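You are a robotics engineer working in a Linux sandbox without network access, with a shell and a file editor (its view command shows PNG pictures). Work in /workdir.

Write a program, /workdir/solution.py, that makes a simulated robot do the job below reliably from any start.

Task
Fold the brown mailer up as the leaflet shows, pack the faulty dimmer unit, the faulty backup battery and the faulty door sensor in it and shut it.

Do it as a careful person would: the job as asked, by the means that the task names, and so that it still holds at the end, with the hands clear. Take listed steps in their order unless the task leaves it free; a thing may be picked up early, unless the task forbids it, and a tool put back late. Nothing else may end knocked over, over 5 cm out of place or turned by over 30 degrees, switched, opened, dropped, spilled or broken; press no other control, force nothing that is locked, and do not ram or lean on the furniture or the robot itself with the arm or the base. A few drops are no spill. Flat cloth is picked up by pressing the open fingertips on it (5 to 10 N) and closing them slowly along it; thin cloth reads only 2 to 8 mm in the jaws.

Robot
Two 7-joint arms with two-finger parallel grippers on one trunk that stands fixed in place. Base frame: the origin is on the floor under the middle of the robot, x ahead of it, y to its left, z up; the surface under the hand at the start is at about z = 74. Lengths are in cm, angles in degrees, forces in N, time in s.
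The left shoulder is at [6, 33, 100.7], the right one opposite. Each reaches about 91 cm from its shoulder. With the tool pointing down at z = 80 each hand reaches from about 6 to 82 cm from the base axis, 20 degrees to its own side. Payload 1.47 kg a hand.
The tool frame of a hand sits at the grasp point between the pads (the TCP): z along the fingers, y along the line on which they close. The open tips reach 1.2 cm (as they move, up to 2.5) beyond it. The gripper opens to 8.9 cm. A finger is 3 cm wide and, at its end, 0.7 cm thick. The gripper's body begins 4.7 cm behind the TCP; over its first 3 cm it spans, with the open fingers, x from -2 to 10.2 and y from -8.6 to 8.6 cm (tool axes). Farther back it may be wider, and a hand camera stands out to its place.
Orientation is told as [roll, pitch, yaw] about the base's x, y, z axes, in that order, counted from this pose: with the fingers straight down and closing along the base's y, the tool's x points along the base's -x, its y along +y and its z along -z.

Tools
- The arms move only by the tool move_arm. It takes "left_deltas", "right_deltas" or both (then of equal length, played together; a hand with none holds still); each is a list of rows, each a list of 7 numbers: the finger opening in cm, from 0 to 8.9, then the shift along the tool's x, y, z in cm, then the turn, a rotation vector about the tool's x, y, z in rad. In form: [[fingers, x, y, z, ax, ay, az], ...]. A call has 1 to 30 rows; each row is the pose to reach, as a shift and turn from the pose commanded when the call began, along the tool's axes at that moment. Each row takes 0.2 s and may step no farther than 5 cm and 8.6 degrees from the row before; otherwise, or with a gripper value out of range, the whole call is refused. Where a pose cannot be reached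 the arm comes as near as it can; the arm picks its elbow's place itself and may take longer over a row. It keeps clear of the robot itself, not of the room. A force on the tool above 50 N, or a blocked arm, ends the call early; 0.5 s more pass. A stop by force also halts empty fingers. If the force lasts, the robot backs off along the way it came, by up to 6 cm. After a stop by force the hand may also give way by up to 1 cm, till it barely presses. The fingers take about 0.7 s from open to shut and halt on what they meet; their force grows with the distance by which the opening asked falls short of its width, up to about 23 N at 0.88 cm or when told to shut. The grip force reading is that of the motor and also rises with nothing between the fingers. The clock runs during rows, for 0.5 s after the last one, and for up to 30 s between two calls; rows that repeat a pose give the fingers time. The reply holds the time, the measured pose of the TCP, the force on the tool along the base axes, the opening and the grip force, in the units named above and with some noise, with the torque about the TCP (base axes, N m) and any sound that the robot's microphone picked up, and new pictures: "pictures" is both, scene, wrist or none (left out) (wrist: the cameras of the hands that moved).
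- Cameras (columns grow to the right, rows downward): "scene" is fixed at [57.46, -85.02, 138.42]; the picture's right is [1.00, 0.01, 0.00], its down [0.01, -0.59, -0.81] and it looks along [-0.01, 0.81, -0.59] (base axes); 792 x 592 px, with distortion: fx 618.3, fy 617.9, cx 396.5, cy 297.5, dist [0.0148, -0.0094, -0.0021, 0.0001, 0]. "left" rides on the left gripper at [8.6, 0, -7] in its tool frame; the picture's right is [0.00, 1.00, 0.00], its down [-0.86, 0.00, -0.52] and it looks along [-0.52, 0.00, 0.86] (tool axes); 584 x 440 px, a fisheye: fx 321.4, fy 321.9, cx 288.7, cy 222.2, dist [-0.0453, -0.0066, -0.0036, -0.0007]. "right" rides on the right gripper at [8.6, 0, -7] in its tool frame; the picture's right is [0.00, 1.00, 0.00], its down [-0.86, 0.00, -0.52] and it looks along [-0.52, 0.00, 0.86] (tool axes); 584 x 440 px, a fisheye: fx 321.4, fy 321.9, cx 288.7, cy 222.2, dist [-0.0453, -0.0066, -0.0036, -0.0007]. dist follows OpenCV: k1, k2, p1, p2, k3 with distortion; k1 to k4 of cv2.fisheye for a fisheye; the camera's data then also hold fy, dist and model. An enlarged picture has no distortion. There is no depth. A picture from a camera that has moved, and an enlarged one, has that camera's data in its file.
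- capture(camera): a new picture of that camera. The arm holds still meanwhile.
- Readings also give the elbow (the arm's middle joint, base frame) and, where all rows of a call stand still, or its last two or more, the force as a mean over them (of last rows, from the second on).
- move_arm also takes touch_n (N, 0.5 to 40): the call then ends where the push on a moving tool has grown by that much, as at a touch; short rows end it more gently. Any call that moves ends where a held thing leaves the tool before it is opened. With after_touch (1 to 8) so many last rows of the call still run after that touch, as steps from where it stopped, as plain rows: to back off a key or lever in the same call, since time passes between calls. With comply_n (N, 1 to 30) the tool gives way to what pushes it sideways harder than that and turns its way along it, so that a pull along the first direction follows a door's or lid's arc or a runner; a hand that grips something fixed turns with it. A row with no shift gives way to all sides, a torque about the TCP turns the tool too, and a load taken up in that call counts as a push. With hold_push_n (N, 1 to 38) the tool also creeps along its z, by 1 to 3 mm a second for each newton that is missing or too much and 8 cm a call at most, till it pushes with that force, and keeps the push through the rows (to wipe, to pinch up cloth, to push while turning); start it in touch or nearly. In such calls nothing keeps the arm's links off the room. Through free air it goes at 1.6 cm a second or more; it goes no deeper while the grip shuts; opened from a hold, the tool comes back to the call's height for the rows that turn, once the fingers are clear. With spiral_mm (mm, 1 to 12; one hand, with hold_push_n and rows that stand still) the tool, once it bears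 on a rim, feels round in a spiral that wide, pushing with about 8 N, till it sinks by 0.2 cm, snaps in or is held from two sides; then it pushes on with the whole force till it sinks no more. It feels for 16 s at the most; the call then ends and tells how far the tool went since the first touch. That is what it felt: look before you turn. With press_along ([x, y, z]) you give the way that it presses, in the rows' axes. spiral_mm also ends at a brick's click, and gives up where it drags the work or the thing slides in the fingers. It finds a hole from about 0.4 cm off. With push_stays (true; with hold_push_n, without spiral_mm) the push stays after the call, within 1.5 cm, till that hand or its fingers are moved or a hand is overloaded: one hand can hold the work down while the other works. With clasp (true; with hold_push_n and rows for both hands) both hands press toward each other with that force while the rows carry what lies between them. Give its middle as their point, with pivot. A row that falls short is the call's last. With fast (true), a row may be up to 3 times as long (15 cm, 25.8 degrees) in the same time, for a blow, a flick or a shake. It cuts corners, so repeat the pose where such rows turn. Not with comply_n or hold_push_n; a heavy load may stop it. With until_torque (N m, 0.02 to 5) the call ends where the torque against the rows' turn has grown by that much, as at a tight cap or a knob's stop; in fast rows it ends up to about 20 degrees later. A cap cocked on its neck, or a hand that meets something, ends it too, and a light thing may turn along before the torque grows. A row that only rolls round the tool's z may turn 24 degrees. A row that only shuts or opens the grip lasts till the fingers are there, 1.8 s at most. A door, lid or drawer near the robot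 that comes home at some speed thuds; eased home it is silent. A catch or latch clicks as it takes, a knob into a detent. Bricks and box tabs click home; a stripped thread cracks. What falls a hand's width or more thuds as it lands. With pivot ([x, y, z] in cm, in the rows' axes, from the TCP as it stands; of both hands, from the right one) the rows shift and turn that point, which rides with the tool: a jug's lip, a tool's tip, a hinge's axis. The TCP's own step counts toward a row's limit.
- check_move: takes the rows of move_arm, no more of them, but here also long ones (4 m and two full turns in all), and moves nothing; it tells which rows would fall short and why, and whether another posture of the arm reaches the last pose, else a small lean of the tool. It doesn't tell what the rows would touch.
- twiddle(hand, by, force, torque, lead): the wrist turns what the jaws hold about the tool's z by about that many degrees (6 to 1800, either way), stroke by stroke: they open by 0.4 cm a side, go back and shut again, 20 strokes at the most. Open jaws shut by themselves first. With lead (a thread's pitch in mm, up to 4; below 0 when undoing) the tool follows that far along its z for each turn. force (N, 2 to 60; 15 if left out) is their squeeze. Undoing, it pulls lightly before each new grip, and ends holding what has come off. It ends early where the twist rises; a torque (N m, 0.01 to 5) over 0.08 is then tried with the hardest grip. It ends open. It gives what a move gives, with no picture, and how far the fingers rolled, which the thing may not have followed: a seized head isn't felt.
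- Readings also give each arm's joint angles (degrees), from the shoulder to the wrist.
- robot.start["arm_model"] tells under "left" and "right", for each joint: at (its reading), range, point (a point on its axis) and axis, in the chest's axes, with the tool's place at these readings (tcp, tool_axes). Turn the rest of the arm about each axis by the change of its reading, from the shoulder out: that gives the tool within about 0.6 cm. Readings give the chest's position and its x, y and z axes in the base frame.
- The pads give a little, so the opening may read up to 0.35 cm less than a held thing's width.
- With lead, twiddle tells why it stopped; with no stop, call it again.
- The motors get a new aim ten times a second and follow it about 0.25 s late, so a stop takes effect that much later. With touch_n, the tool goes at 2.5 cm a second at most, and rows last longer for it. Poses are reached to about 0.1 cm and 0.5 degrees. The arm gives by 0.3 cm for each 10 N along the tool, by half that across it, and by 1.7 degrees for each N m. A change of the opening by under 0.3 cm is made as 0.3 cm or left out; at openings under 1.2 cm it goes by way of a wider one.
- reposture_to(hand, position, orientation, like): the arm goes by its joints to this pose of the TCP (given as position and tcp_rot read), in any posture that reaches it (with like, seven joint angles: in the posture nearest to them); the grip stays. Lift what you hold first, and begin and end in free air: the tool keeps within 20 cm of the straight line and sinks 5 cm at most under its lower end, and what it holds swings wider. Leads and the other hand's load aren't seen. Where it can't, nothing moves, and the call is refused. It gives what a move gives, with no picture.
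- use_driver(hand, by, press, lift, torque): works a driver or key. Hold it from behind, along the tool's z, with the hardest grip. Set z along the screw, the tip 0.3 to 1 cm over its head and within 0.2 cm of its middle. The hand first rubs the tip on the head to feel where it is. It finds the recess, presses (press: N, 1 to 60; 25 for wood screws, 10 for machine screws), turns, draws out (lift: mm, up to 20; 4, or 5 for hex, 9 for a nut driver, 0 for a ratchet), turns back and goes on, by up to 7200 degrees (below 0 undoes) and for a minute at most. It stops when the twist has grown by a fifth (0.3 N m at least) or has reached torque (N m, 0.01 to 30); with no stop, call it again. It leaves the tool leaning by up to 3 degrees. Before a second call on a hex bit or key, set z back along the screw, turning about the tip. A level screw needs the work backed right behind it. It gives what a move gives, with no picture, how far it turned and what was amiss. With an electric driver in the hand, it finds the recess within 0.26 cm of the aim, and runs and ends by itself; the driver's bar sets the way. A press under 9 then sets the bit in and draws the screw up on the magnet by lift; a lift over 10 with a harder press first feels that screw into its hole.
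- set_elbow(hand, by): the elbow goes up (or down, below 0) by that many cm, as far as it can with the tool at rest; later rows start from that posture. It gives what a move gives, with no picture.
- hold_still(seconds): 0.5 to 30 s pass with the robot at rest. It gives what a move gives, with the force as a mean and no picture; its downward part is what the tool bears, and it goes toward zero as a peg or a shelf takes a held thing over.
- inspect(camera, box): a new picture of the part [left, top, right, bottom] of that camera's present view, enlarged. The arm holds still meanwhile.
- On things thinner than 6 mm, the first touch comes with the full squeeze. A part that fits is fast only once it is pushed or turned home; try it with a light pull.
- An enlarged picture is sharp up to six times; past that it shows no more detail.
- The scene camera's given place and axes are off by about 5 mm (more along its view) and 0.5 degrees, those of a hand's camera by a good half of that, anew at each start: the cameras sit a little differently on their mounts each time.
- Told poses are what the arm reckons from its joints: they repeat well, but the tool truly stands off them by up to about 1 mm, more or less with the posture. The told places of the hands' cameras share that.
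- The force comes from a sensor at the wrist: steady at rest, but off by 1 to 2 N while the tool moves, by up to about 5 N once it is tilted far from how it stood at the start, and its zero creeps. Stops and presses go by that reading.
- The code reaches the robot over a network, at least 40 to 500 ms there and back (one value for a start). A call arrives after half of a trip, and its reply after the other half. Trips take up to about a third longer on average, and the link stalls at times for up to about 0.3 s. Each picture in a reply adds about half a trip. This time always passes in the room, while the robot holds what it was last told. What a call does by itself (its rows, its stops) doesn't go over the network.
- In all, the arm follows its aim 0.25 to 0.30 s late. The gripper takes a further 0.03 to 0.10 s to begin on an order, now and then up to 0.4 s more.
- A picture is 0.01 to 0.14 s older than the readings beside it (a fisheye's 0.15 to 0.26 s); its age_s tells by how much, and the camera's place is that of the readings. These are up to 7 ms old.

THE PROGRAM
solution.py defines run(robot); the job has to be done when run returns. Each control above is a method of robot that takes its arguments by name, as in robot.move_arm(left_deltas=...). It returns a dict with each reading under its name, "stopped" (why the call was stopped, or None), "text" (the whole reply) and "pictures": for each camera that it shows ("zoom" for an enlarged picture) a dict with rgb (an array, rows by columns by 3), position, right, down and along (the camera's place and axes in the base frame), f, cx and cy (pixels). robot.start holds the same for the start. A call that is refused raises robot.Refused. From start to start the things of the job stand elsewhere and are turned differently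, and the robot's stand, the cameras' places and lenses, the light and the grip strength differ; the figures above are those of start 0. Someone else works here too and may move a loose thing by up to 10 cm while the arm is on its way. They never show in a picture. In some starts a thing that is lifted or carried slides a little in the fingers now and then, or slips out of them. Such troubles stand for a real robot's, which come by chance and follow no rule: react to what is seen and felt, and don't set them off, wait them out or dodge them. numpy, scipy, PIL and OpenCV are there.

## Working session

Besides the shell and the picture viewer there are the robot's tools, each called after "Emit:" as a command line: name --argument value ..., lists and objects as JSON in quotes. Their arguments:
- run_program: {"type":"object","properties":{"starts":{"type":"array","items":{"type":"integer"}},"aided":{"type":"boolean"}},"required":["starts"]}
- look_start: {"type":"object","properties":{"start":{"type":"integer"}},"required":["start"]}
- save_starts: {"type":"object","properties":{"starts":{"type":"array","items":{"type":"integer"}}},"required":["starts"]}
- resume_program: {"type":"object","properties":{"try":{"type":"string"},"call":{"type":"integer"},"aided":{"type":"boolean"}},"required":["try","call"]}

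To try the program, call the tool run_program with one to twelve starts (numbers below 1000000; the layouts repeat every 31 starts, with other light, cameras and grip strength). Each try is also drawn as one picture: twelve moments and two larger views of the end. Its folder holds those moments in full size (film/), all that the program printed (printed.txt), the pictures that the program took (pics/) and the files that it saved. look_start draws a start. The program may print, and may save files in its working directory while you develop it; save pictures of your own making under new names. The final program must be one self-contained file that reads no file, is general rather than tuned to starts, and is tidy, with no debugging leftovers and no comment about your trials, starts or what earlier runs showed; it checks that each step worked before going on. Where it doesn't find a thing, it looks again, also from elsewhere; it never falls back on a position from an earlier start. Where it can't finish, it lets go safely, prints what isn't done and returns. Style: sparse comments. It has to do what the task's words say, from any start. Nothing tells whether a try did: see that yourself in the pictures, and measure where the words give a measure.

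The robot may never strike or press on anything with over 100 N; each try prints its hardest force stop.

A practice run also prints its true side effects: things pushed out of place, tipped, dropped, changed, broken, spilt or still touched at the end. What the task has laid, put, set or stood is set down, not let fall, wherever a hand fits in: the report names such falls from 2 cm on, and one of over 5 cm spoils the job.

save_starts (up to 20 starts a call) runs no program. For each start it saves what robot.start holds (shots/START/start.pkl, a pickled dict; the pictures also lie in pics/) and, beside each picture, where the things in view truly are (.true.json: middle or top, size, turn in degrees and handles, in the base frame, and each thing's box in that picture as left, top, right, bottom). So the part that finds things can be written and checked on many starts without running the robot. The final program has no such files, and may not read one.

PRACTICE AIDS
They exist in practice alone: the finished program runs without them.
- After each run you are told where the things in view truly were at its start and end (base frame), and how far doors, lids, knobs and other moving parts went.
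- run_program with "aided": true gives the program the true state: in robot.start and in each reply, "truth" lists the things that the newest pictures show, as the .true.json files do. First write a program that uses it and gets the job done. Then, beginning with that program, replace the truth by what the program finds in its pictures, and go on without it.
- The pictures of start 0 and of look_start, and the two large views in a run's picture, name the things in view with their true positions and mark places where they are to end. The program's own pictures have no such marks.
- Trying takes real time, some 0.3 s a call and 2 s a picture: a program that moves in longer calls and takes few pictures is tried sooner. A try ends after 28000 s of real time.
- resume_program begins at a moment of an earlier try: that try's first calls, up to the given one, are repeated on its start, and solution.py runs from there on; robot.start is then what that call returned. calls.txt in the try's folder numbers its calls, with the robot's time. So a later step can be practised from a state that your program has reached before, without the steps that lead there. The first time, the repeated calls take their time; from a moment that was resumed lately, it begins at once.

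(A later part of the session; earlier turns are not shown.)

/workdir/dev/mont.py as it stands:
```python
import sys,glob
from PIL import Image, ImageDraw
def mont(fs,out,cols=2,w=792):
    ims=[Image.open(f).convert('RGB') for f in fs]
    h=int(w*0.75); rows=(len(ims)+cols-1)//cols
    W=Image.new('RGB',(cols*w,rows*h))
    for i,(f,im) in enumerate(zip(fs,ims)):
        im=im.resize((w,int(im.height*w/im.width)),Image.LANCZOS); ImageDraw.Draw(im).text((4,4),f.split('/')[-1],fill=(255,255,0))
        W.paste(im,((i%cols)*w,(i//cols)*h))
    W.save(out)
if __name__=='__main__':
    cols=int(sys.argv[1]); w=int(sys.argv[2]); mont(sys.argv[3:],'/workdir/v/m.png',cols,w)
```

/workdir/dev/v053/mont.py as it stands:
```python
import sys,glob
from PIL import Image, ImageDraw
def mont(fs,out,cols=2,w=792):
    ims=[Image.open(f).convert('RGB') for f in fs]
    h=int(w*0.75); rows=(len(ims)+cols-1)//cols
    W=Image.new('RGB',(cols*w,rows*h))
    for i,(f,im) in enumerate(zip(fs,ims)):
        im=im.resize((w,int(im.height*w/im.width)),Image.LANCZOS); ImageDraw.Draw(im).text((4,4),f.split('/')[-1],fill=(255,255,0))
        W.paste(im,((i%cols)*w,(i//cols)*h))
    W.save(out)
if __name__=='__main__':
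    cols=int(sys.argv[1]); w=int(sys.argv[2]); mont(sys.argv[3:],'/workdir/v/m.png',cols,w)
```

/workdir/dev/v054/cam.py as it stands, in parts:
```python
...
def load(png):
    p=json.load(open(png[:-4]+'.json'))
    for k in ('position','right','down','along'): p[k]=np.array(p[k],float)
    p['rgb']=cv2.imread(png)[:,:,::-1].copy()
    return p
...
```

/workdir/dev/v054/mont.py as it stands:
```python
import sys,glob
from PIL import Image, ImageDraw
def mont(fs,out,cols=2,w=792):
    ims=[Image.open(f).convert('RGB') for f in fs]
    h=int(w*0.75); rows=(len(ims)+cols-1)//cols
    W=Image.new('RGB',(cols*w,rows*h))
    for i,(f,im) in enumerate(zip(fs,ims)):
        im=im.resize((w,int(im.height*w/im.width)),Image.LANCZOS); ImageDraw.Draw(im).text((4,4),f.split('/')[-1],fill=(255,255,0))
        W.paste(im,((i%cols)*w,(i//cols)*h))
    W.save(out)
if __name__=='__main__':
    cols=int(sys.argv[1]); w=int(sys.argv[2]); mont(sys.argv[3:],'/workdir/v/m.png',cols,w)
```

```bash
cd /workdir; sed -n 1030,1340p solution.py
```

```text
        lean = min(30, (180 - angle) / 2)
        w = min(8.9, 2 * 5.3 * cs((180 - angle) / 2)[1] + 1.6)
        return finger(8.83 - 0.85 * angle / 180 - 5.3 * k, 7.45 + 0.3 * k + 5.3 * c, lean, w, 0.7 * (angle < 90))
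    tilted = lambda deg: A.rest.turned(F.at(-8.83 * s, 0, 0), F.V, -s * deg)
    A.enter(h, lift(0, 3.2).moved(F.U * s * 2.5 + UP * 6))
    A.go({other: tilted(6), h: lift(0, 3.2).moved(F.U * s * 2.5)}, cm=2, deg=2)
    A.go({h: [lift(0, 3.2), lift(15), lift(20), lift(25), lift(30)], other: [tilted(k) for k in (6, 6, 4, 2, 0)]}, cm=1)
    A.go({h: [lift(a) for a in range(35, 91, 5)]})
    A.go({h: [roll(a) for a in range(10, 91, 10)]})
    A.go({h: [roll(a) for a in range(100, 151, 10)]})
    pinch = tip_pose(F.at(8.485 * s, -1.6, 1.8), F.hand(0, 0, [0, -1, 0]), 0.0)
    rocked = lambda deg, w=0: pinch.turned(F.at(8.485 * s, 0, 1.8), F.V, s * deg).width(w)
    A.go({h: [roll(155), roll(160)]})
    A.go({h: [tip_pose(F.at(7.6 * s, -1.6, 1.8), pinch.R, 3.0), tip_pose(F.at(7.8 * s, -1.6, 1.8), pinch.R, 2.4)]})
    A.go({h: [pinch.moved(-F.U * s * 0.3)] * 4})
    if A.measured(h).w < 2 * CARD:
        return False
    for more in (1.0, 1.2, 1.4, 1.4, 1.6):
        A.go({h: [rocked(k * more) for k in (2, 4, 6, 8, 8, 6, 3, 0, 0)]})
        if not grips(A, h, 3.3 * CARD):
            # The tabs have stuck on the floor; a fresh grip lets the inner wall rise over them.
            A.go({h: [rocked(-3, A.measured(h).w + 0.5)] * 3 + [rocked(-3)] * 3})
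            continue
        A.go({h: [rocked(k * more).up(-0.3) for k in (-2, -4, -6, -6)]})
        A.go({h: [pinch.up(-0.3)] * 2})
        if A.clicks >= tabs:
            break
    else:
        return False
    A.box.update({f'{h} outer': 90, f'{h} top': 80, f'{h} inner': 100, f'{h} front ear': 90, f'{h} back ear': 90})
    for part in ('front ear', 'back ear'):
        A.loose.pop(f'{h} {part}', None)
    let_go(A, other)
    A.hold(h)
    if second:
        let_go(A, h)
    A.look()
    if any(A.shows({f'{h} outer': a, f'{h} top': a, f'{h} inner': a}) for a in (45, 70)):
        raise Failed(f'the {h} side wall has not latched')
    return True


def hold_side(A, h):
    """Steady the box by one of its side walls."""
    if A.holder and not grips(A, A.holder, 3.3 * CARD):
        let_go(A, A.holder)
        A.look()
    if A.holder == h:
        return True
    F, s = A.frame, SIDE[h]
    wide = tip_pose(F.at(8.5 * s, -1.3, 4.2), F.hand(0, -24, [0, -1, 0]), 1.0).width(3.2)
    A.enter(h, wide.back(7))
    if A.go({h: wide}, cm=0.5, touch_n=10):
        return False
    A.go({h: [wide.width(0)] * 4})
    if not grips(A, h, 3.3 * CARD):
        return False
    if A.holder:
        let_go(A, A.holder, 3.2)
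    A.hold(h)
    A.look()
    return True


def withdraw(A, h):
    """Set down what the hand still carries, let go, and take the hand clear."""
    if A.cmd[h].w == 0 and 3.5 < A.measured(h).w < 5:
        A.go({h: A.cmd[h].up(TABLE + 2 - A.cmd[h].p[2])}, cm=0.5, touch_n=4, carrying=True)
    if not A.idle(h):
        let_go(A, h, min(8.9, A.measured(h).w + 2.2))


def describe(step, *arguments):
    return ' '.join([step.__name__.replace('_', ' '), *arguments])


def insist(A, step, *arguments):
    """Do a step till its own check holds; between tries the free hands withdraw and the box is looked at again."""
    for _ in range(6):
        trouble = 'its check failed'
        try:
            if step(A, *arguments):
                return
        except Blocked as block:
            trouble = block
        print(f'Setback at {describe(step, *arguments)}: {trouble}.')
        for h in HANDS:
            if h != A.holder:
                withdraw(A, h)
                A.aside(h)
        if A.holder:
            A.go({A.holder: A.rest})
        A.look()
    raise Failed(f'{describe(step, *arguments)}: {trouble}')


LAYING = {'battery': (0, 10, 0, 0.3), 'sensor': (0, 10, 0, 0.3), 'dimmer': (52, 17, 7, 0.6)}


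def in_hand(A, h, name, grip):
    """How far the item lies from where it was gripped, in the hand's axes, by the last look."""
    picture, now, item = dict(A.seen[CAMERAS.index(h)].lens), A.measured(h), A.items[name]
    Q = grip.R @ now.R.T
    picture.update({k: Q @ picture[k] for k in ('right', 'down', 'along')}, position=grip.p + Q @ (picture['position'] - now.p))
    state, share = fit(item['model'], [View(h, picture, A.mounts)], item, dict(x=0.5, y=0.5, z=0.5, yaw=3))
    return grip.R.T @ (spot(state) + UP * min(state['z'], 0) - spot(item)) * (share > 0.4)


def packing_poses(A, h, name, slid=(0, 0, 0)):
    """The hand's poses on the pile, over the rim and beside the box. The dimmer is so long that it has to lie aslant."""
    F, s, width = A.frame, SIDE[h], SIZE[name][1]
    aslant, lean, tilt, v = LAYING[name]
    along = -F.V * cs(aslant)[0] - F.U * s * cs(aslant)[1]
    front, centre = np.cross(UP, along) * s, F.at(0, v, A.level)
    put = grasp(centre, along, width, lean).turned(centre + front * width / 2, np.cross(UP, front), tilt).width(0)
    put = put.moved(-put.R @ slid)
    over = put.up(9.5 - A.level).moved(-F.V * (1.2 if aslant else 0.3))
    return put, over, over.moved(F.U * s * 19)


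def lower_in(A, h, name, grip, way):
    """Set the held item down on the pile, by feel. Gives the height of its underside, or None if it has slipped."""
    for _ in range(2):
        A.look()
        put, over, beside = packing_poses(A, h, name, in_hand(A, h, name, grip))
        if A.go({h: [beside, over, put.up(7.9 - A.level).moved(-A.frame.V * 0.3)]}, carrying=True):
            return None
        for newtons in (4, 7):
            stop = A.go({h: [put.up(1), put.up(max(CARD - A.level, -1.8) - 0.9)]}, cm=0.5, touch_n=newtons, carrying=True)
            high = A.measured(h).p[2] - put.p[2]
            if 'left the tool' in stop or A.measured(h).w < SIZE[name][1] - 1:
                return None
            if high < 1:
                break
        if high < 2.2:
            return A.level + high
        if A.go({h: [over, beside, way[-1]]}, carrying=True):
            return None
    if not A.go({h: way[::-1]}, carrying=True):
        raise Blocked(f'the {name} does not go into the box')
    return None


def lies_inside(A, h, name):
    """Whether enough square centimetres of the item's colour show over the box's floor."""
    view, F, step = A.views(h)[0], A.frame, 0.3
    pixels = view.pixels(np.array([F.at(u, v, 1.5) for u, v in grid(0, 0, 7.5, 4.5, step)]))
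    card, green, light = (sample(image, pixels) for image in (view.maps[BROWN], view.maps[GREEN], view.light))
    grey = (card < 0.5) & (green < 0.5)
    shown, least = {'battery': (green > 0.5, 4), 'sensor': (grey & (light < 0.2), 9), 'dimmer': (grey & (light > 0.35), 12)}[name]
    return shown.sum() * step ** 2 > least


def shift_box(A, h, y):
    """Slide the box along the table's edge by one of its side walls."""
    if A.middle != y:
        insist(A, hold_side, h)
        bring(A, y)
        A.middle = y
        let_go(A, h, 3.2)
        A.aside(OTHER[h])


def make_room(A, name):
    """Lay an item aside again that has come to lie against another, or by the box, which then gives way meanwhile."""
    item = A.items[name]
    h = OTHER[hand_for(item)]
    if abs(item['y'] - A.box['y']) < 24:
        shift_box(A, h, -16 * SIDE[h])
    if A.middle or finger_room(A, name, item) < 0.8:
        A.find(name, A.views())
        clear_table(A)
        shift_box(A, hand_for(A.box), 0)


def pack(A, name):
    (_, width, thick), (aslant, lean, _, _) = SIZE[name], LAYING[name]
    make_room(A, name)
    h, grip = take(A, name, lean)
    beside = packing_poses(A, h, name)[2]
    shift = (beside.p + A.frame.U * SIDE[h] * 10 - grip.p) * [1, 1, 0]
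    way = [grip.up(2.5), *swung(grip.up(2.5), -SIDE[h] * (aslant - spin_for(A.items[name])), shift), beside.up(-6.6)]
    level = None if A.go({h: way}, carrying=True) else lower_in(A, h, name, grip, way)
    if level is None:
        A.items[name].update(x=A.cmd[h].p[0], y=A.cmd[h].p[1] - SIDE[h] * 3)
        A.fallen.add(name)
    _, over, beside = (pose.width(width + 0.8) for pose in packing_poses(A, h, name))
    release(A, h, over.w, np.clip(over.p[2] - A.cmd[h].p[2], 0, 8 if level is None else 4))
    if np.linalg.norm((A.cmd[h].p - over.p)[:2]) > 20:
        A.enter(h, beside)
    A.go({h: over})
    inside = lies_inside(A, h, name)
    A.go({h: beside.up(1)})
    A.aside(h)
    A.look()
    if level is None and not inside:
        A.find(name, A.seen, search=False)
        return False
    del A.items[name]
    A.level += thick
    return True


def tuck(A, h):
    """Crease the tuck flap."""
    insist(A, hold_side, OTHER[h])
    bring(A)
    F, s, first = A.frame, SIDE[h], A.box.get('tuck', 0)
    hinge = F.at(0, 5.41, 17.92)
    grip = tip_pose(hinge + F.U * s * 4.7 + UP * 3.6, orient(-F.U * s * cs(20)[0] - UP * cs(20)[1], -UP))
    at = lambda deg, w=0: grip.turned(hinge, F.U, deg).width(w)
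    A.enter(h, at(first, 5).back(8))
    A.go({h: [at(first, 5)] * 3 + [at(first)] * 4}, cm=3)
    if not grips(A, h, CARD):
        return False
    A.go({h: [at(k) for k in np.linspace(first, 112, 15)[1:]]})
    A.go({h: [at(k) for k in range(104, 55, -8)] + [at(56, 4)] * 3 + [at(56, 4).back(9)]})
    A.aside(h)
    A.expect(8, {'tuck': 55})
    A.look()
    if A.shows({'tuck': 0}):
        A.box['tuck'] = 10
    return A.box['tuck'] > 42


def wing(A, h):
    """Roll a wing of the lid far inward between the open fingers, so that it springs back to square."""
    insist(A, hold_side, OTHER[h])
    F, s = A.frame, SIDE[h]

    def roll(angle):
        c, k = cs(angle)
        w = max(4.5 * k + 0.3 + 0.6 * (angle < 115), 3.0 * (angle < 90))
        R = orient(-F.U * s, UP)
        corner = F.at((7.71 + 4.5 * c + 0.15 * k) * s, 5.41 - 4.5 * k + 0.15 * c + 1.2 * max(c, 0), 11.6)
        return tip_pose(corner + F.V * w / 2, R, w)
    start = roll(0).moved(F.V * 2)
    A.enter(h, start.back(8))
    A.go({h: [start] + [roll(a) for a in range(0, 91, 15)]}, cm=3)
    A.go({h: [roll(a) for a in range(100, 161, 10)] + [roll(162)] * 2})
    A.wait(4)
    A.go({h: [roll(a) for a in range(150, 79, -14)] + [roll(80).back(9)]})
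    A.aside(h)
    A.expect(5, {f'{h} wing': 94})
    A.look()
    return not any([A.shows({f'{h} wing': angle}) for angle in (0, 45)])


def shut(A, h):
    """Curl the tuck flap under with one finger while the other brings the lid down, then press the lid home."""
    shift_box(A, h, -14 * SIDE[h])
    F, s = A.look(), SIDE[h]
    flat = lambda v, z: F.V * v + UP * z

    def jaws(lid, bend, lean, slack=0.0):
        """One fingertip on the lid and the other on the tuck flap."""
        (c, k), (C, K) = cs(lid), cs(lid + bend)
        corner, down = F.at(0, 5.41, 7.45) + flat(-k, c) * 10.47, flat(cs(lean)[1], -cs(lean)[0])
        across = flat(cs(lean)[0], cs(lean)[1])
        on_tuck = corner + flat(-K, C) * min(4.8, corner[2] - TABLE - 8.1) + flat(C, K) * 0.15
        outer = flat(c, k)
        w = max((0.15 + (corner - on_tuck) @ outer) / (across @ outer), (corner - on_tuck) @ across + 0.15) + slack
        return tip_pose(on_tuck + across * w / 2, orient(down, F.U * s), w)

    def press(lid, r, w, lean):
        c, k = cs(lid)
        R = orient(flat(cs(lean)[1], -cs(lean)[0]), F.U * s)
        return tip_pose(F.at(0, 5.41, 7.45) + flat(-k, c) * r + flat(c, k) * 0.15 - flat(*cs(lean)) * w / 2, R, w)
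    start = jaws(0, 45, -12, 1.5)
    A.enter(h, start.up(4).moved(F.U * s * 3))
    if np.linalg.norm(A.look().o - F.o) > 1.5:
        return False
    A.go({h: [start.up(3), start] + [jaws(0, b, -12, 1.0) for b in range(55, 106, 10)] + [jaws(2, 113, -12, 0.3)]}, cm=3)
    A.go({h: [jaws(a, 115, a / 2 - 12) for a in range(6, 49, 6)]})
    A.go({h: [jaws(a, 115, a / 2 - 12) for a in (52, 56, 60, 64, 66)]})
    A.go({h: [press(66 + 1.2 * k, 6.0, min(8.9, 5.0 + 0.4 * k), 21 - 2.1 * k) for k in range(1, 11)]})
    A.go({h: [press(a, 6, 8.9, 0) for a in range(80, 97, 2)]})
    A.wait(8)
    A.go({h: [A.cmd[h].up(k) for k in (0.3, 0.6, 1, 2, 6)]})
    A.aside(h)
    A.expect(0.1, {'lid': 90, 'tuck': 90})
    A.look()
    if any([A.shows({'lid': lid, 'tuck': bend}, 0.08) for lid, bend in ((0, 55), (30, 55), (55, 55), (72, 90), (77, 90))]):
        raise Failed('the lid does not stay shut')
    return True


STEPS = [(raise_back,), (overfold_back,), (raise_front,), (ears, 'right'), (ears, 'left'), (nudge_back, 'left'),
         (side_wall, 'left'), (side_wall, 'right'), (pack, 'battery'), (pack, 'sensor'), (pack, 'dimmer'),
         (tuck, 'right'), (wing, 'right'), (wing, 'left'), (shut, 'right')]


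def retire(A):
    for h in HANDS:
        try:
            A.settle(h)
            withdraw(A, h)
        except (Failed, A.robot.Refused) as trouble:
            print(f'The {h} hand could not be taken clear: {trouble}')


def run(robot):
    A, left = Cell(robot), list(STEPS)
    try:
        A.survey()
        while left:
            insist(A, *left[0])
            del left[0]
    except (Failed, robot.Refused) as trouble:
        retire(A)
        print(f'Stopped: {trouble}. Not done:', ', '.join(describe(*step) for step in left))
```

```bash
cd /workdir; cat > dev/inside58.py <<'E'
import sys,glob,json,os,re
import numpy as np
out=[]
for d in sorted(glob.glob('runs/%s_start*'%sys.argv[1])):
    c=[]
    for f in sorted(glob.glob(d+'/pics/*.json')):
        if 'true' in f or 'scene' in f: continue
        j=json.load(open(f)); n=int(os.path.basename(f).split('_')[0])
        p=j['position']; a=j['along']
        if n>300 and abs(p[1])<11 and p[2]>88 and a[2]<-0.6:
            c.append((n,f,np.round(p,0).tolist(),np.round(a,2).tolist()))
    print(d,[(x[0],x[2],x[3]) for x in c[-6:]])
E
python3 dev/inside58.py 058
```

```text
runs/058_start100029 [(352, [44.0, -0.0, 92.0], [0.66, 0.0, -0.75]), (378, [44.0, -1.0, 92.0], [0.66, 0.01, -0.75]), (404, [46.0, -8.0, 91.0], [0.52, 0.54, -0.66])]
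runs/058_start120025 [(352, [44.0, -0.0, 92.0], [0.65, -0.01, -0.76]), (378, [44.0, -1.0, 92.0], [0.66, -0.0, -0.75]), (404, [46.0, -9.0, 91.0], [0.52, 0.54, -0.66])]
runs/058_start140021 [(372, [44.0, 0.0, 92.0], [0.65, -0.01, -0.76]), (398, [44.0, 0.0, 92.0], [0.66, -0.0, -0.75]), (424, [46.0, -8.0, 91.0], [0.53, 0.53, -0.66])]
runs/058_start160029 [(463, [50.0, 0.0, 92.0], [0.66, 0.0, -0.75]), (489, [50.0, 0.0, 92.0], [0.66, 0.0, -0.76]), (515, [52.0, -8.0, 91.0], [0.52, 0.54, -0.66])]
runs/058_start180021 [(385, [44.0, -1.0, 92.0], [0.66, 0.01, -0.75]), (471, [44.0, 0.0, 92.0], [0.66, 0.0, -0.75]), (497, [44.0, 0.0, 92.0], [0.66, 0.0, -0.75]), (520, [46.0, -8.0, 91.0], [0.52, 0.54, -0.66]), (550, [46.0, -8.0, 91.0], [0.52, 0.54, -0.66])]
runs/058_start200029 [(362, [44.0, -0.0, 92.0], [0.66, 0.01, -0.75]), (388, [44.0, -0.0, 92.0], [0.66, 0.02, -0.75]), (414, [46.0, -8.0, 91.0], [0.51, 0.55, -0.66])]
runs/058_start20006 [(351, [44.0, 0.0, 92.0], [0.66, -0.0, -0.75]), (377, [44.0, 0.0, 92.0], [0.65, -0.0, -0.76]), (403, [46.0, -8.0, 91.0], [0.52, 0.53, -0.66])]
runs/058_start220025 [(364, [46.0, 0.0, 92.0], [0.65, 0.01, -0.76]), (390, [46.0, -0.0, 92.0], [0.65, 0.01, -0.76]), (416, [48.0, -8.0, 91.0], [0.51, 0.54, -0.66])]
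runs/058_start40010 [(374, [44.0, 0.0, 92.0], [0.66, -0.01, -0.76]), (400, [44.0, 0.0, 92.0], [0.66, -0.01, -0.75]), (427, [46.0, -8.0, 91.0], [0.53, 0.53, -0.67])]
runs/058_start60006 [(373, [44.0, -1.0, 92.0], [0.66, -0.03, -0.75]), (399, [44.0, -1.0, 92.0], [0.66, -0.02, -0.75]), (425, [46.0, -9.0, 91.0], [0.55, 0.51, -0.66])]
runs/058_start80002 [(350, [44.0, -1.0, 92.0], [0.66, -0.01, -0.75]), (376, [44.0, -1.0, 92.0], [0.66, -0.0, -0.75]), (402, [46.0, -9.0, 91.0], [0.52, 0.53, -0.66])]
runs/058_start9004 [(375, [44.0, -0.0, 92.0], [0.66, -0.01, -0.75]), (401, [44.0, -0.0, 92.0], [0.66, 0.0, -0.75]), (427, [46.0, -8.0, 91.0], [0.53, 0.53, -0.66])]
```

```bash
cd /workdir; fs=$(python3 - <<'E'
import glob,json,os
for d in sorted(glob.glob('runs/058_start*')):
    c=[]
    for f in sorted(glob.glob(d+'/pics/*.json')):
        if 'true' in f or 'scene' in f: continue
        j=json.load(open(f)); n=int(os.path.basename(f).split('_')[0])
        p=j['position']; a=j['along']
        if n>300 and abs(p[1])<11 and p[2]>88 and a[2]<-0.6:
            c.append(f)
    print(c[-1].replace('.json','.png'))
E
); echo $fs; python3 dev/mont.py 4 480 $fs
```

```text
runs/058_start100029/pics/404_left.png runs/058_start120025/pics/404_left.png runs/058_start140021/pics/424_left.png runs/058_start160029/pics/515_left.png runs/058_start180021/pics/550_left.png runs/058_start200029/pics/414_left.png runs/058_start20006/pics/403_left.png runs/058_start220025/pics/416_left.png runs/058_start40010/pics/427_left.png runs/058_start60006/pics/425_left.png runs/058_start80002/pics/402_left.png runs/058_start9004/pics/427_left.png
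```

View /workdir/v/m.png

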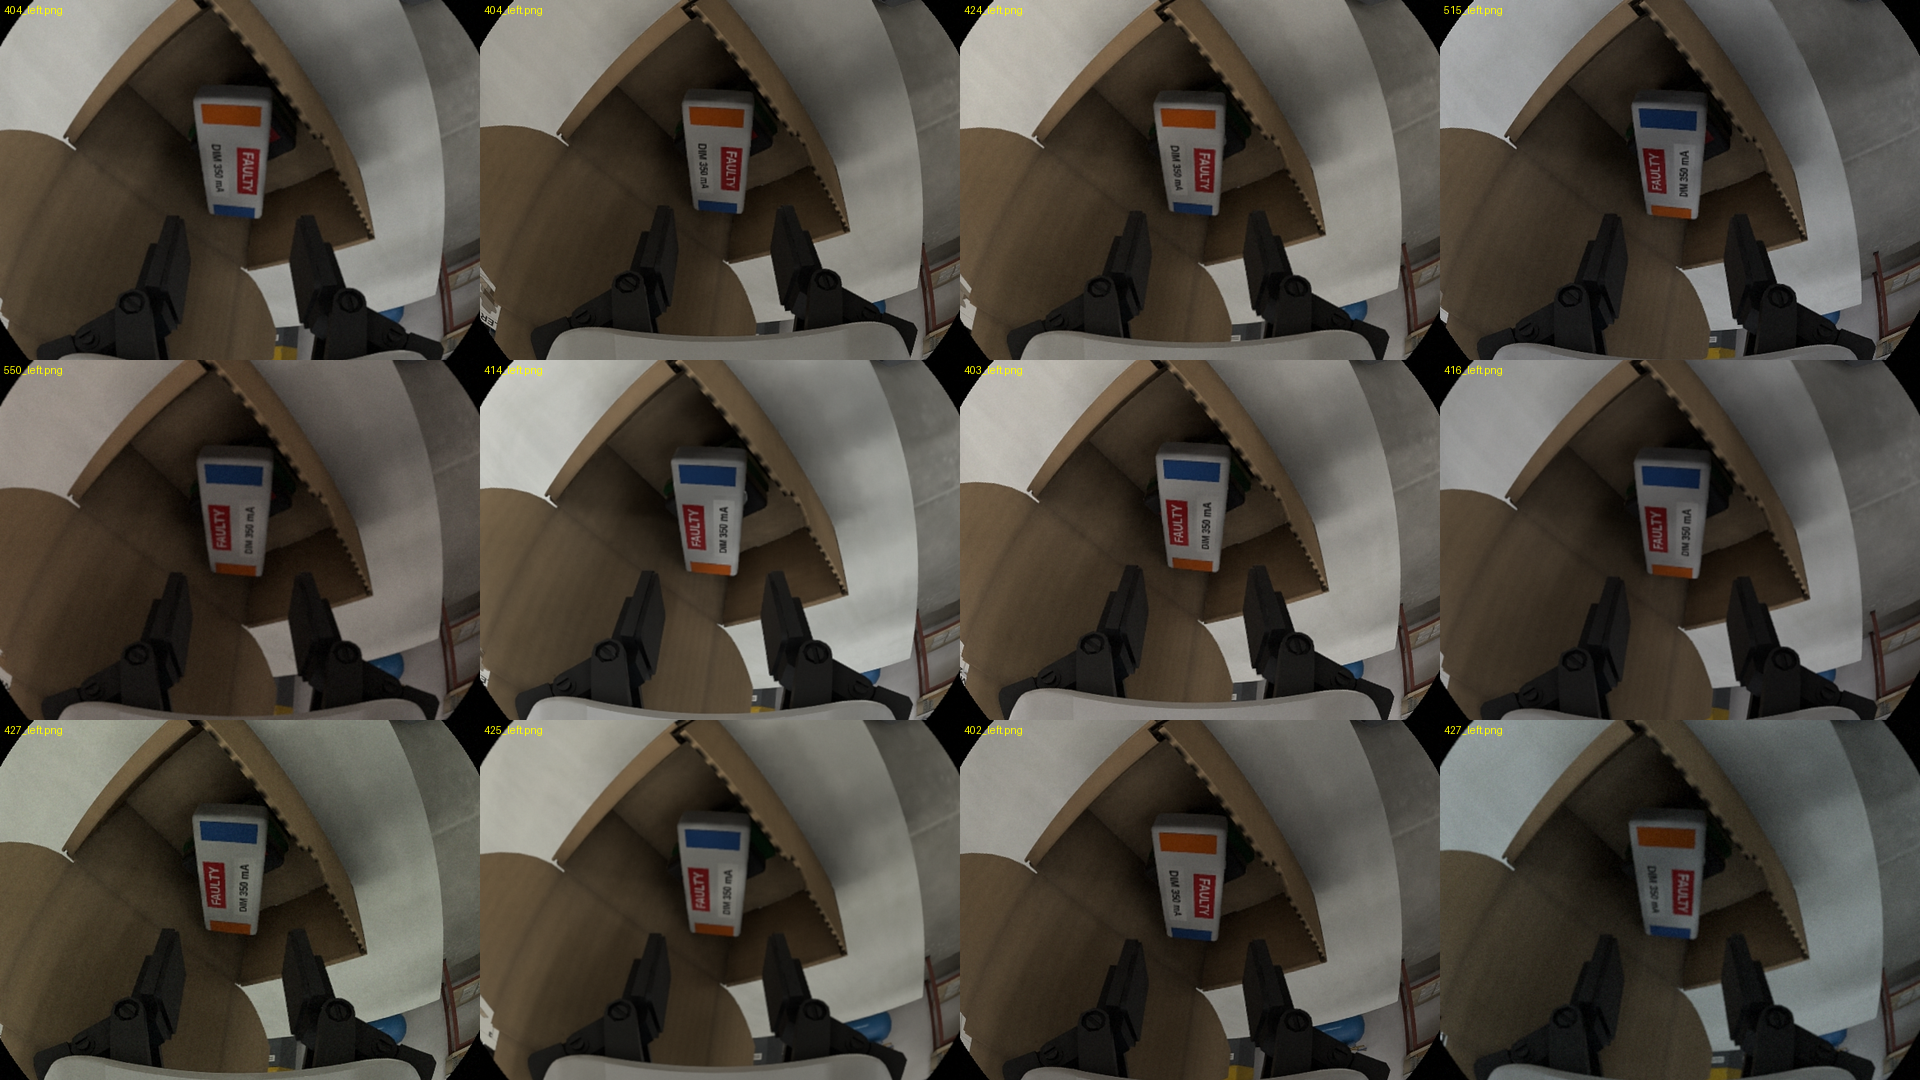

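```bash
cd /workdir; fs=$(python3 - <<'E'
import glob,json,os
for d in sorted(glob.glob('runs/058_start*')):
    c=[]
    for f in sorted(glob.glob(d+'/pics/*.json')):
        if 'true' in f or 'scene' in f: continue
        j=json.load(open(f)); n=int(os.path.basename(f).split('_')[0])
        p=j['position']; a=j['along']
        if n>300 and abs(p[1])<3 and p[2]>88 and a[2]<-0.6:
            c.append(f)
    print(c[-1].replace('.json','.png'))
E
); echo $fs; python3 dev/mont.py 4 480 $fs; cp v/m.png v/m_sensor.png
python3 - <<'E'
import glob
from PIL import Image, ImageDraw
W=Image.new('RGB',(4*480,3*360))
for i,d in enumerate(sorted(glob.glob('runs/058_start*'))):
    f=sorted(glob.glob(d+'/pics/*_scene.png'))[-1]
    im=Image.open(f).convert('RGB').resize((480,360),Image.LANCZOS)
    ImageDraw.Draw(im).text((4,4),d.split('/')[-1],fill=(255,255,0))
    W.paste(im,((i%4)*480,(i//4)*360))
W.save('v/m_end.png')
E
for d in runs/058_start*; do echo "== $d"; cat $d/printed.txt | head -20; done
```

```text
runs/058_start100029/pics/378_right.png runs/058_start120025/pics/378_right.png runs/058_start140021/pics/398_right.png runs/058_start160029/pics/489_right.png runs/058_start180021/pics/497_right.png runs/058_start200029/pics/388_right.png runs/058_start20006/pics/377_right.png runs/058_start220025/pics/390_right.png runs/058_start40010/pics/400_right.png runs/058_start60006/pics/399_right.png runs/058_start80002/pics/376_right.png runs/058_start9004/pics/401_right.png
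== runs/058_start100029
== runs/058_start120025
== runs/058_start140021
== runs/058_start160029
Setback at hold front right: its check failed.
== runs/058_start180021
Setback at side wall left: its check failed.
An item has slipped out of the fingers.
Setback at pack battery: its check failed.
An item has slipped out of the fingers.
Setback at pack dimmer: its check failed.
== runs/058_start200029
== runs/058_start20006
== runs/058_start220025
== runs/058_start40010
Setback at raise front: stopped in row 6 (right hand): the force on the tool passed its limit at 50 N (the readings are from after the stop); the commanded pose is now the measured one.
== runs/058_start60006
== runs/058_start80002
== runs/058_start9004
```

View /workdir/v/m_sensor.png

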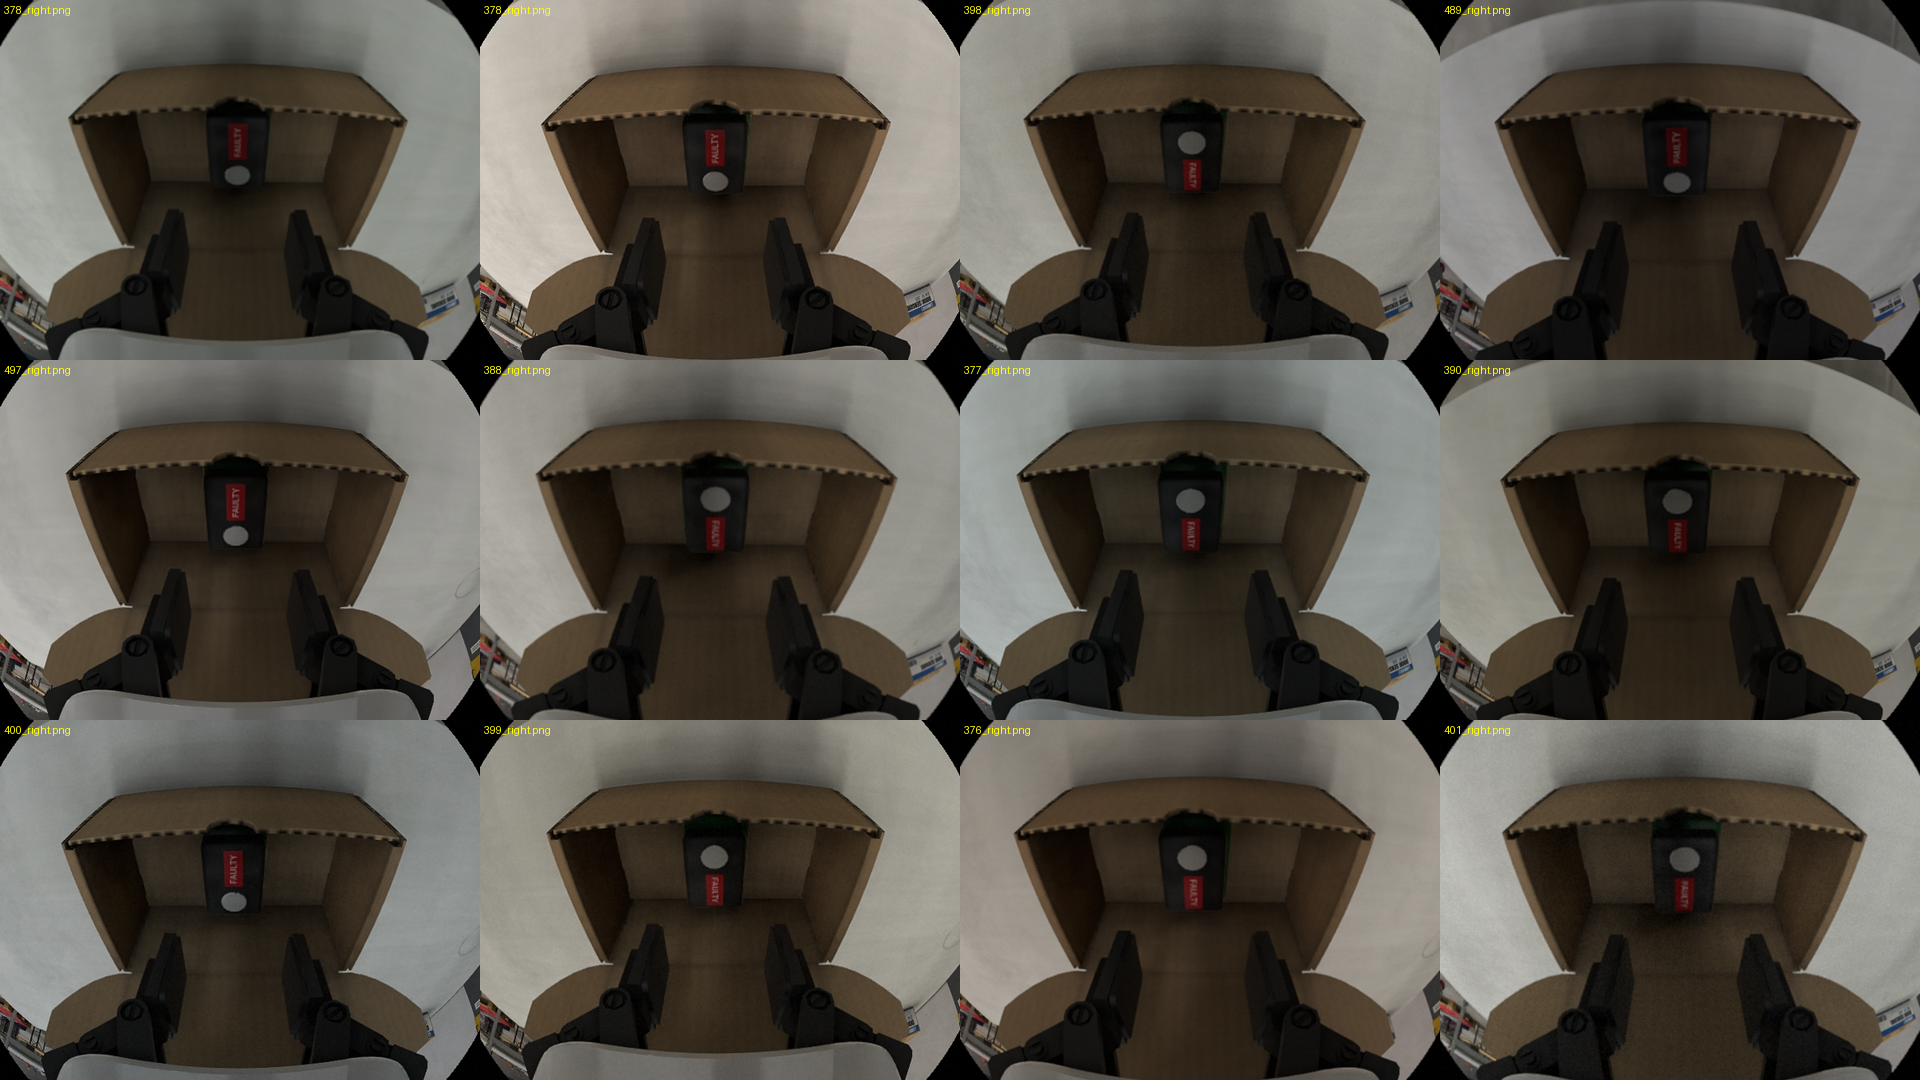

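View /workdir/v/m_end.png

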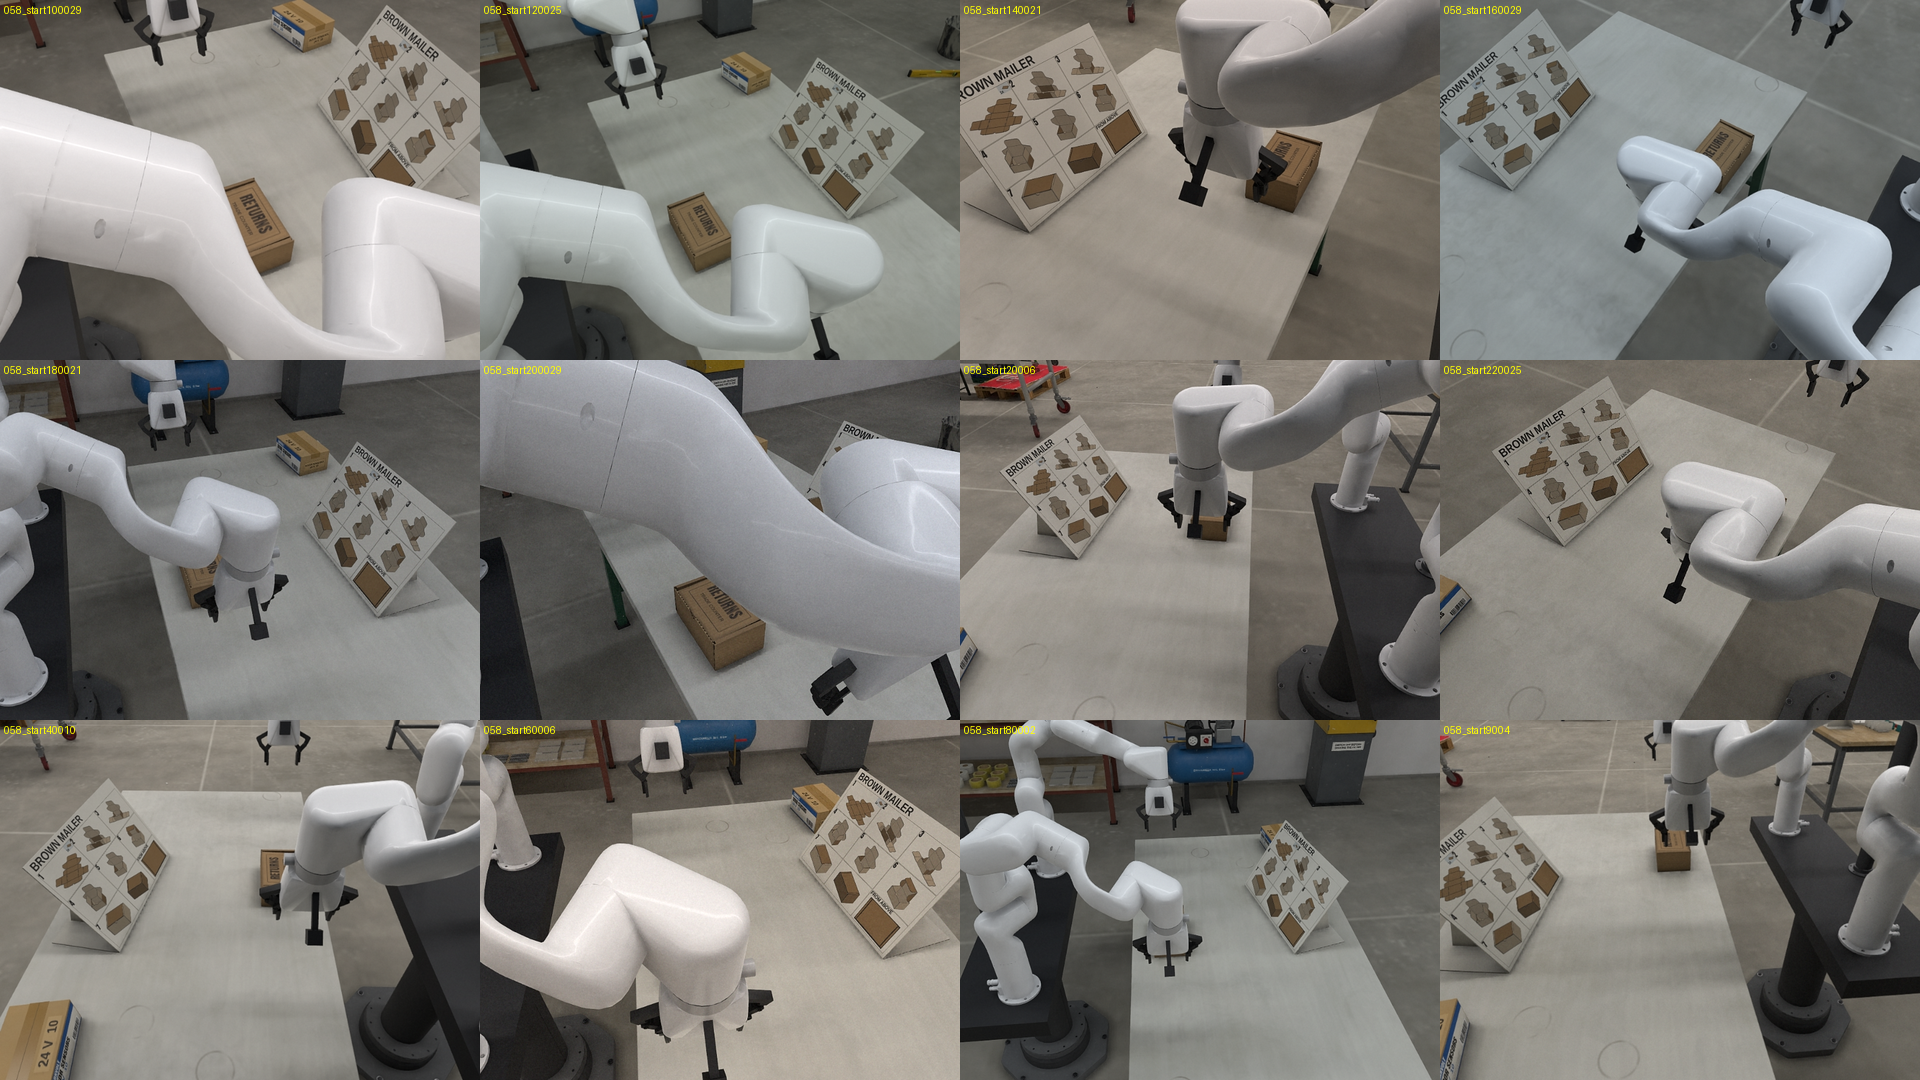

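```bash
cd /workdir; python3 - <<'E'
import glob,collections
from PIL import Image, ImageDraw
W=Image.new('RGB',(4*400,3*300))
for i,d in enumerate(sorted(glob.glob('runs/058_start*'))):
    f=sorted(glob.glob(d+'/pics/*_right.png'))[-1]
    im=Image.open(f).convert('RGB').resize((400,300),Image.LANCZOS)
    ImageDraw.Draw(im).text((4,4),d.split('/')[-1],fill=(255,255,0))
    W.paste(im,((i%4)*400,(i//4)*300))
W.save('v/m_end2.png')
by=collections.defaultdict(list)
for d in sorted(glob.glob('runs/*_start*')):
    r,s=d.split('/')[-1].split('_start')
    try: s=int(s)
    except: continue
    if int(r)>=53: by[s%31].append((r,s))
for k in range(31): print(k,by[k])
E
```

```text
0 [('054', 1023), ('055', 1023)]
1 [('054', 2016)]
2 [('053', 405)]
3 [('054', 3010)]
4 [('054', 4003), ('057', 4), ('058', 180021)]
5 [('054', 5027)]
6 [('053', 409), ('057', 37)]
7 [('053', 410), ('057', 38), ('058', 160029)]
8 [('053', 411)]
9 [('054', 6023)]
10 [('054', 7016), ('057', 10)]
11 [('057', 11), ('058', 20006)]
12 [('054', 8010)]
13 [('053', 416)]
14 [('054', 9004), ('055', 9004), ('058', 9004)]
15 [('054', 10028), ('055', 10028)]
16 [('053', 419)]
17 [('054', 11022), ('057', 17), ('058', 200029)]
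18 [('053', 421), ('058', 220025)]
19 [('054', 12016)]
20 [('058', 40010)]
21 [('057', 21), ('058', 60006)]
22 [('056', 22), ('057', 22), ('058', 80002)]
23 [('058', 100029)]
24 [('058', 120025)]
25 [('058', 140021)]
26 [('053', 429)]
27 [('053', 430)]
28 [('053', 400)]
29 [('053', 401)]
30 [('053', 402)]
```

View /workdir/v/m_end2.png

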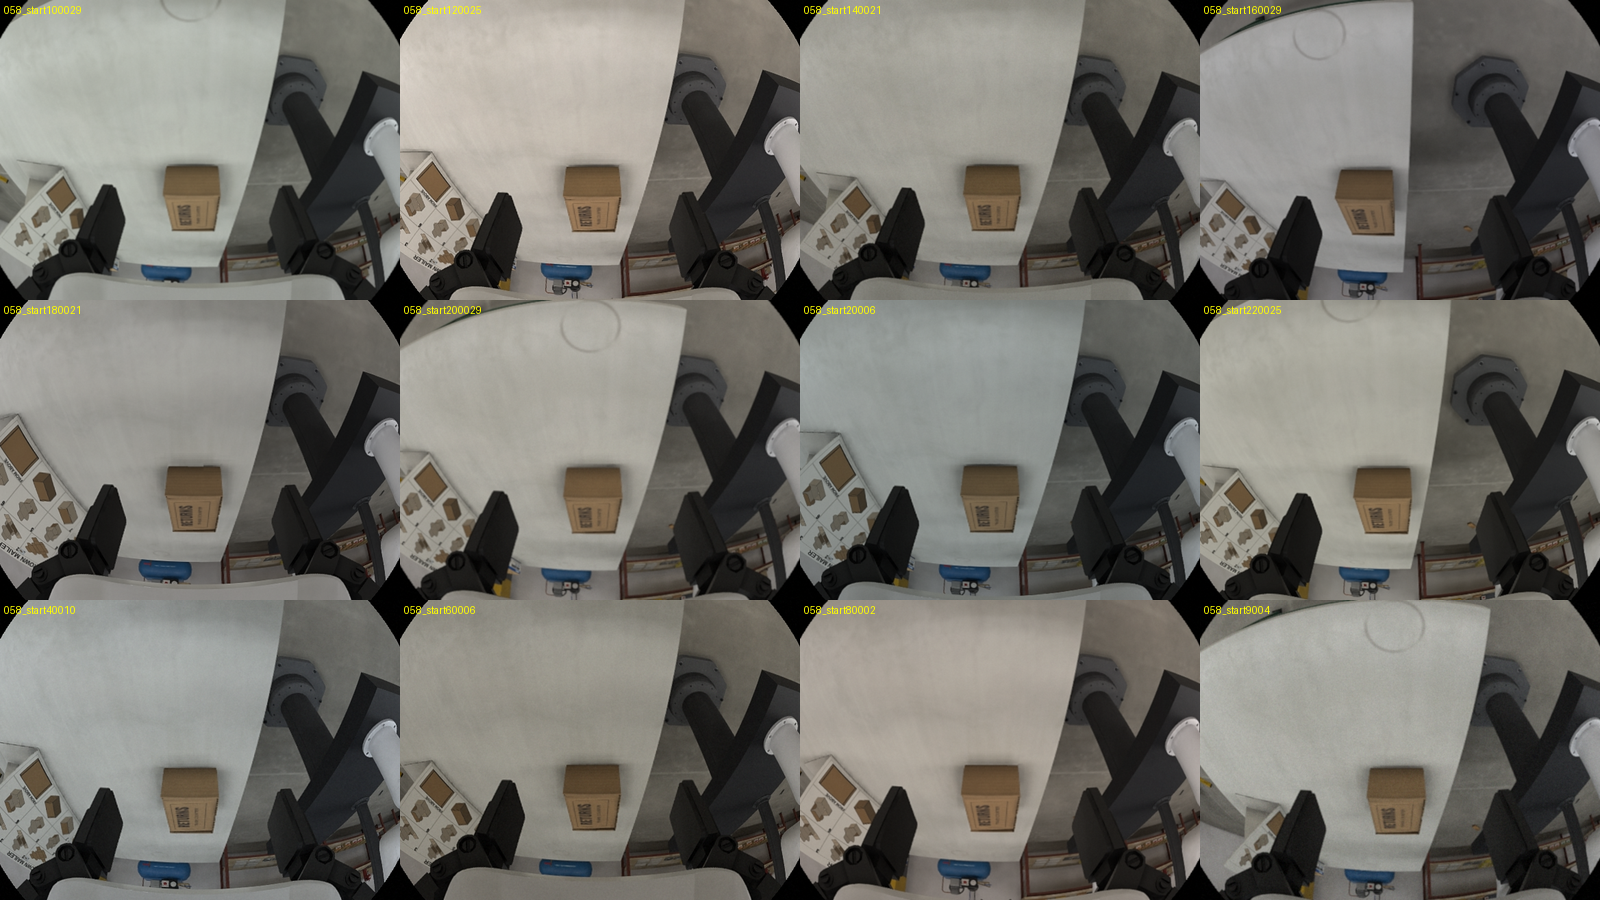

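```bash
cd /workdir; python3 - <<'E'
import glob
used={int(d.split('_start')[1].split('_')[0]) for d in glob.glob('runs/*_start*') if d.split('_start')[1].split('_')[0].isdigit()}
out=[]
for i,k in enumerate([0,1,2,3,5,6,8,9,10,12,13,15]):
    s=300000+i*30000
    s+= (k-s)%31
    assert s not in used and s%31==k
    out.append(s)
print(out)
E
```

```text
[300018, 330027, 360005, 390014, 420024, 450002, 480012, 510021, 540030, 570009, 600018, 630028]
```

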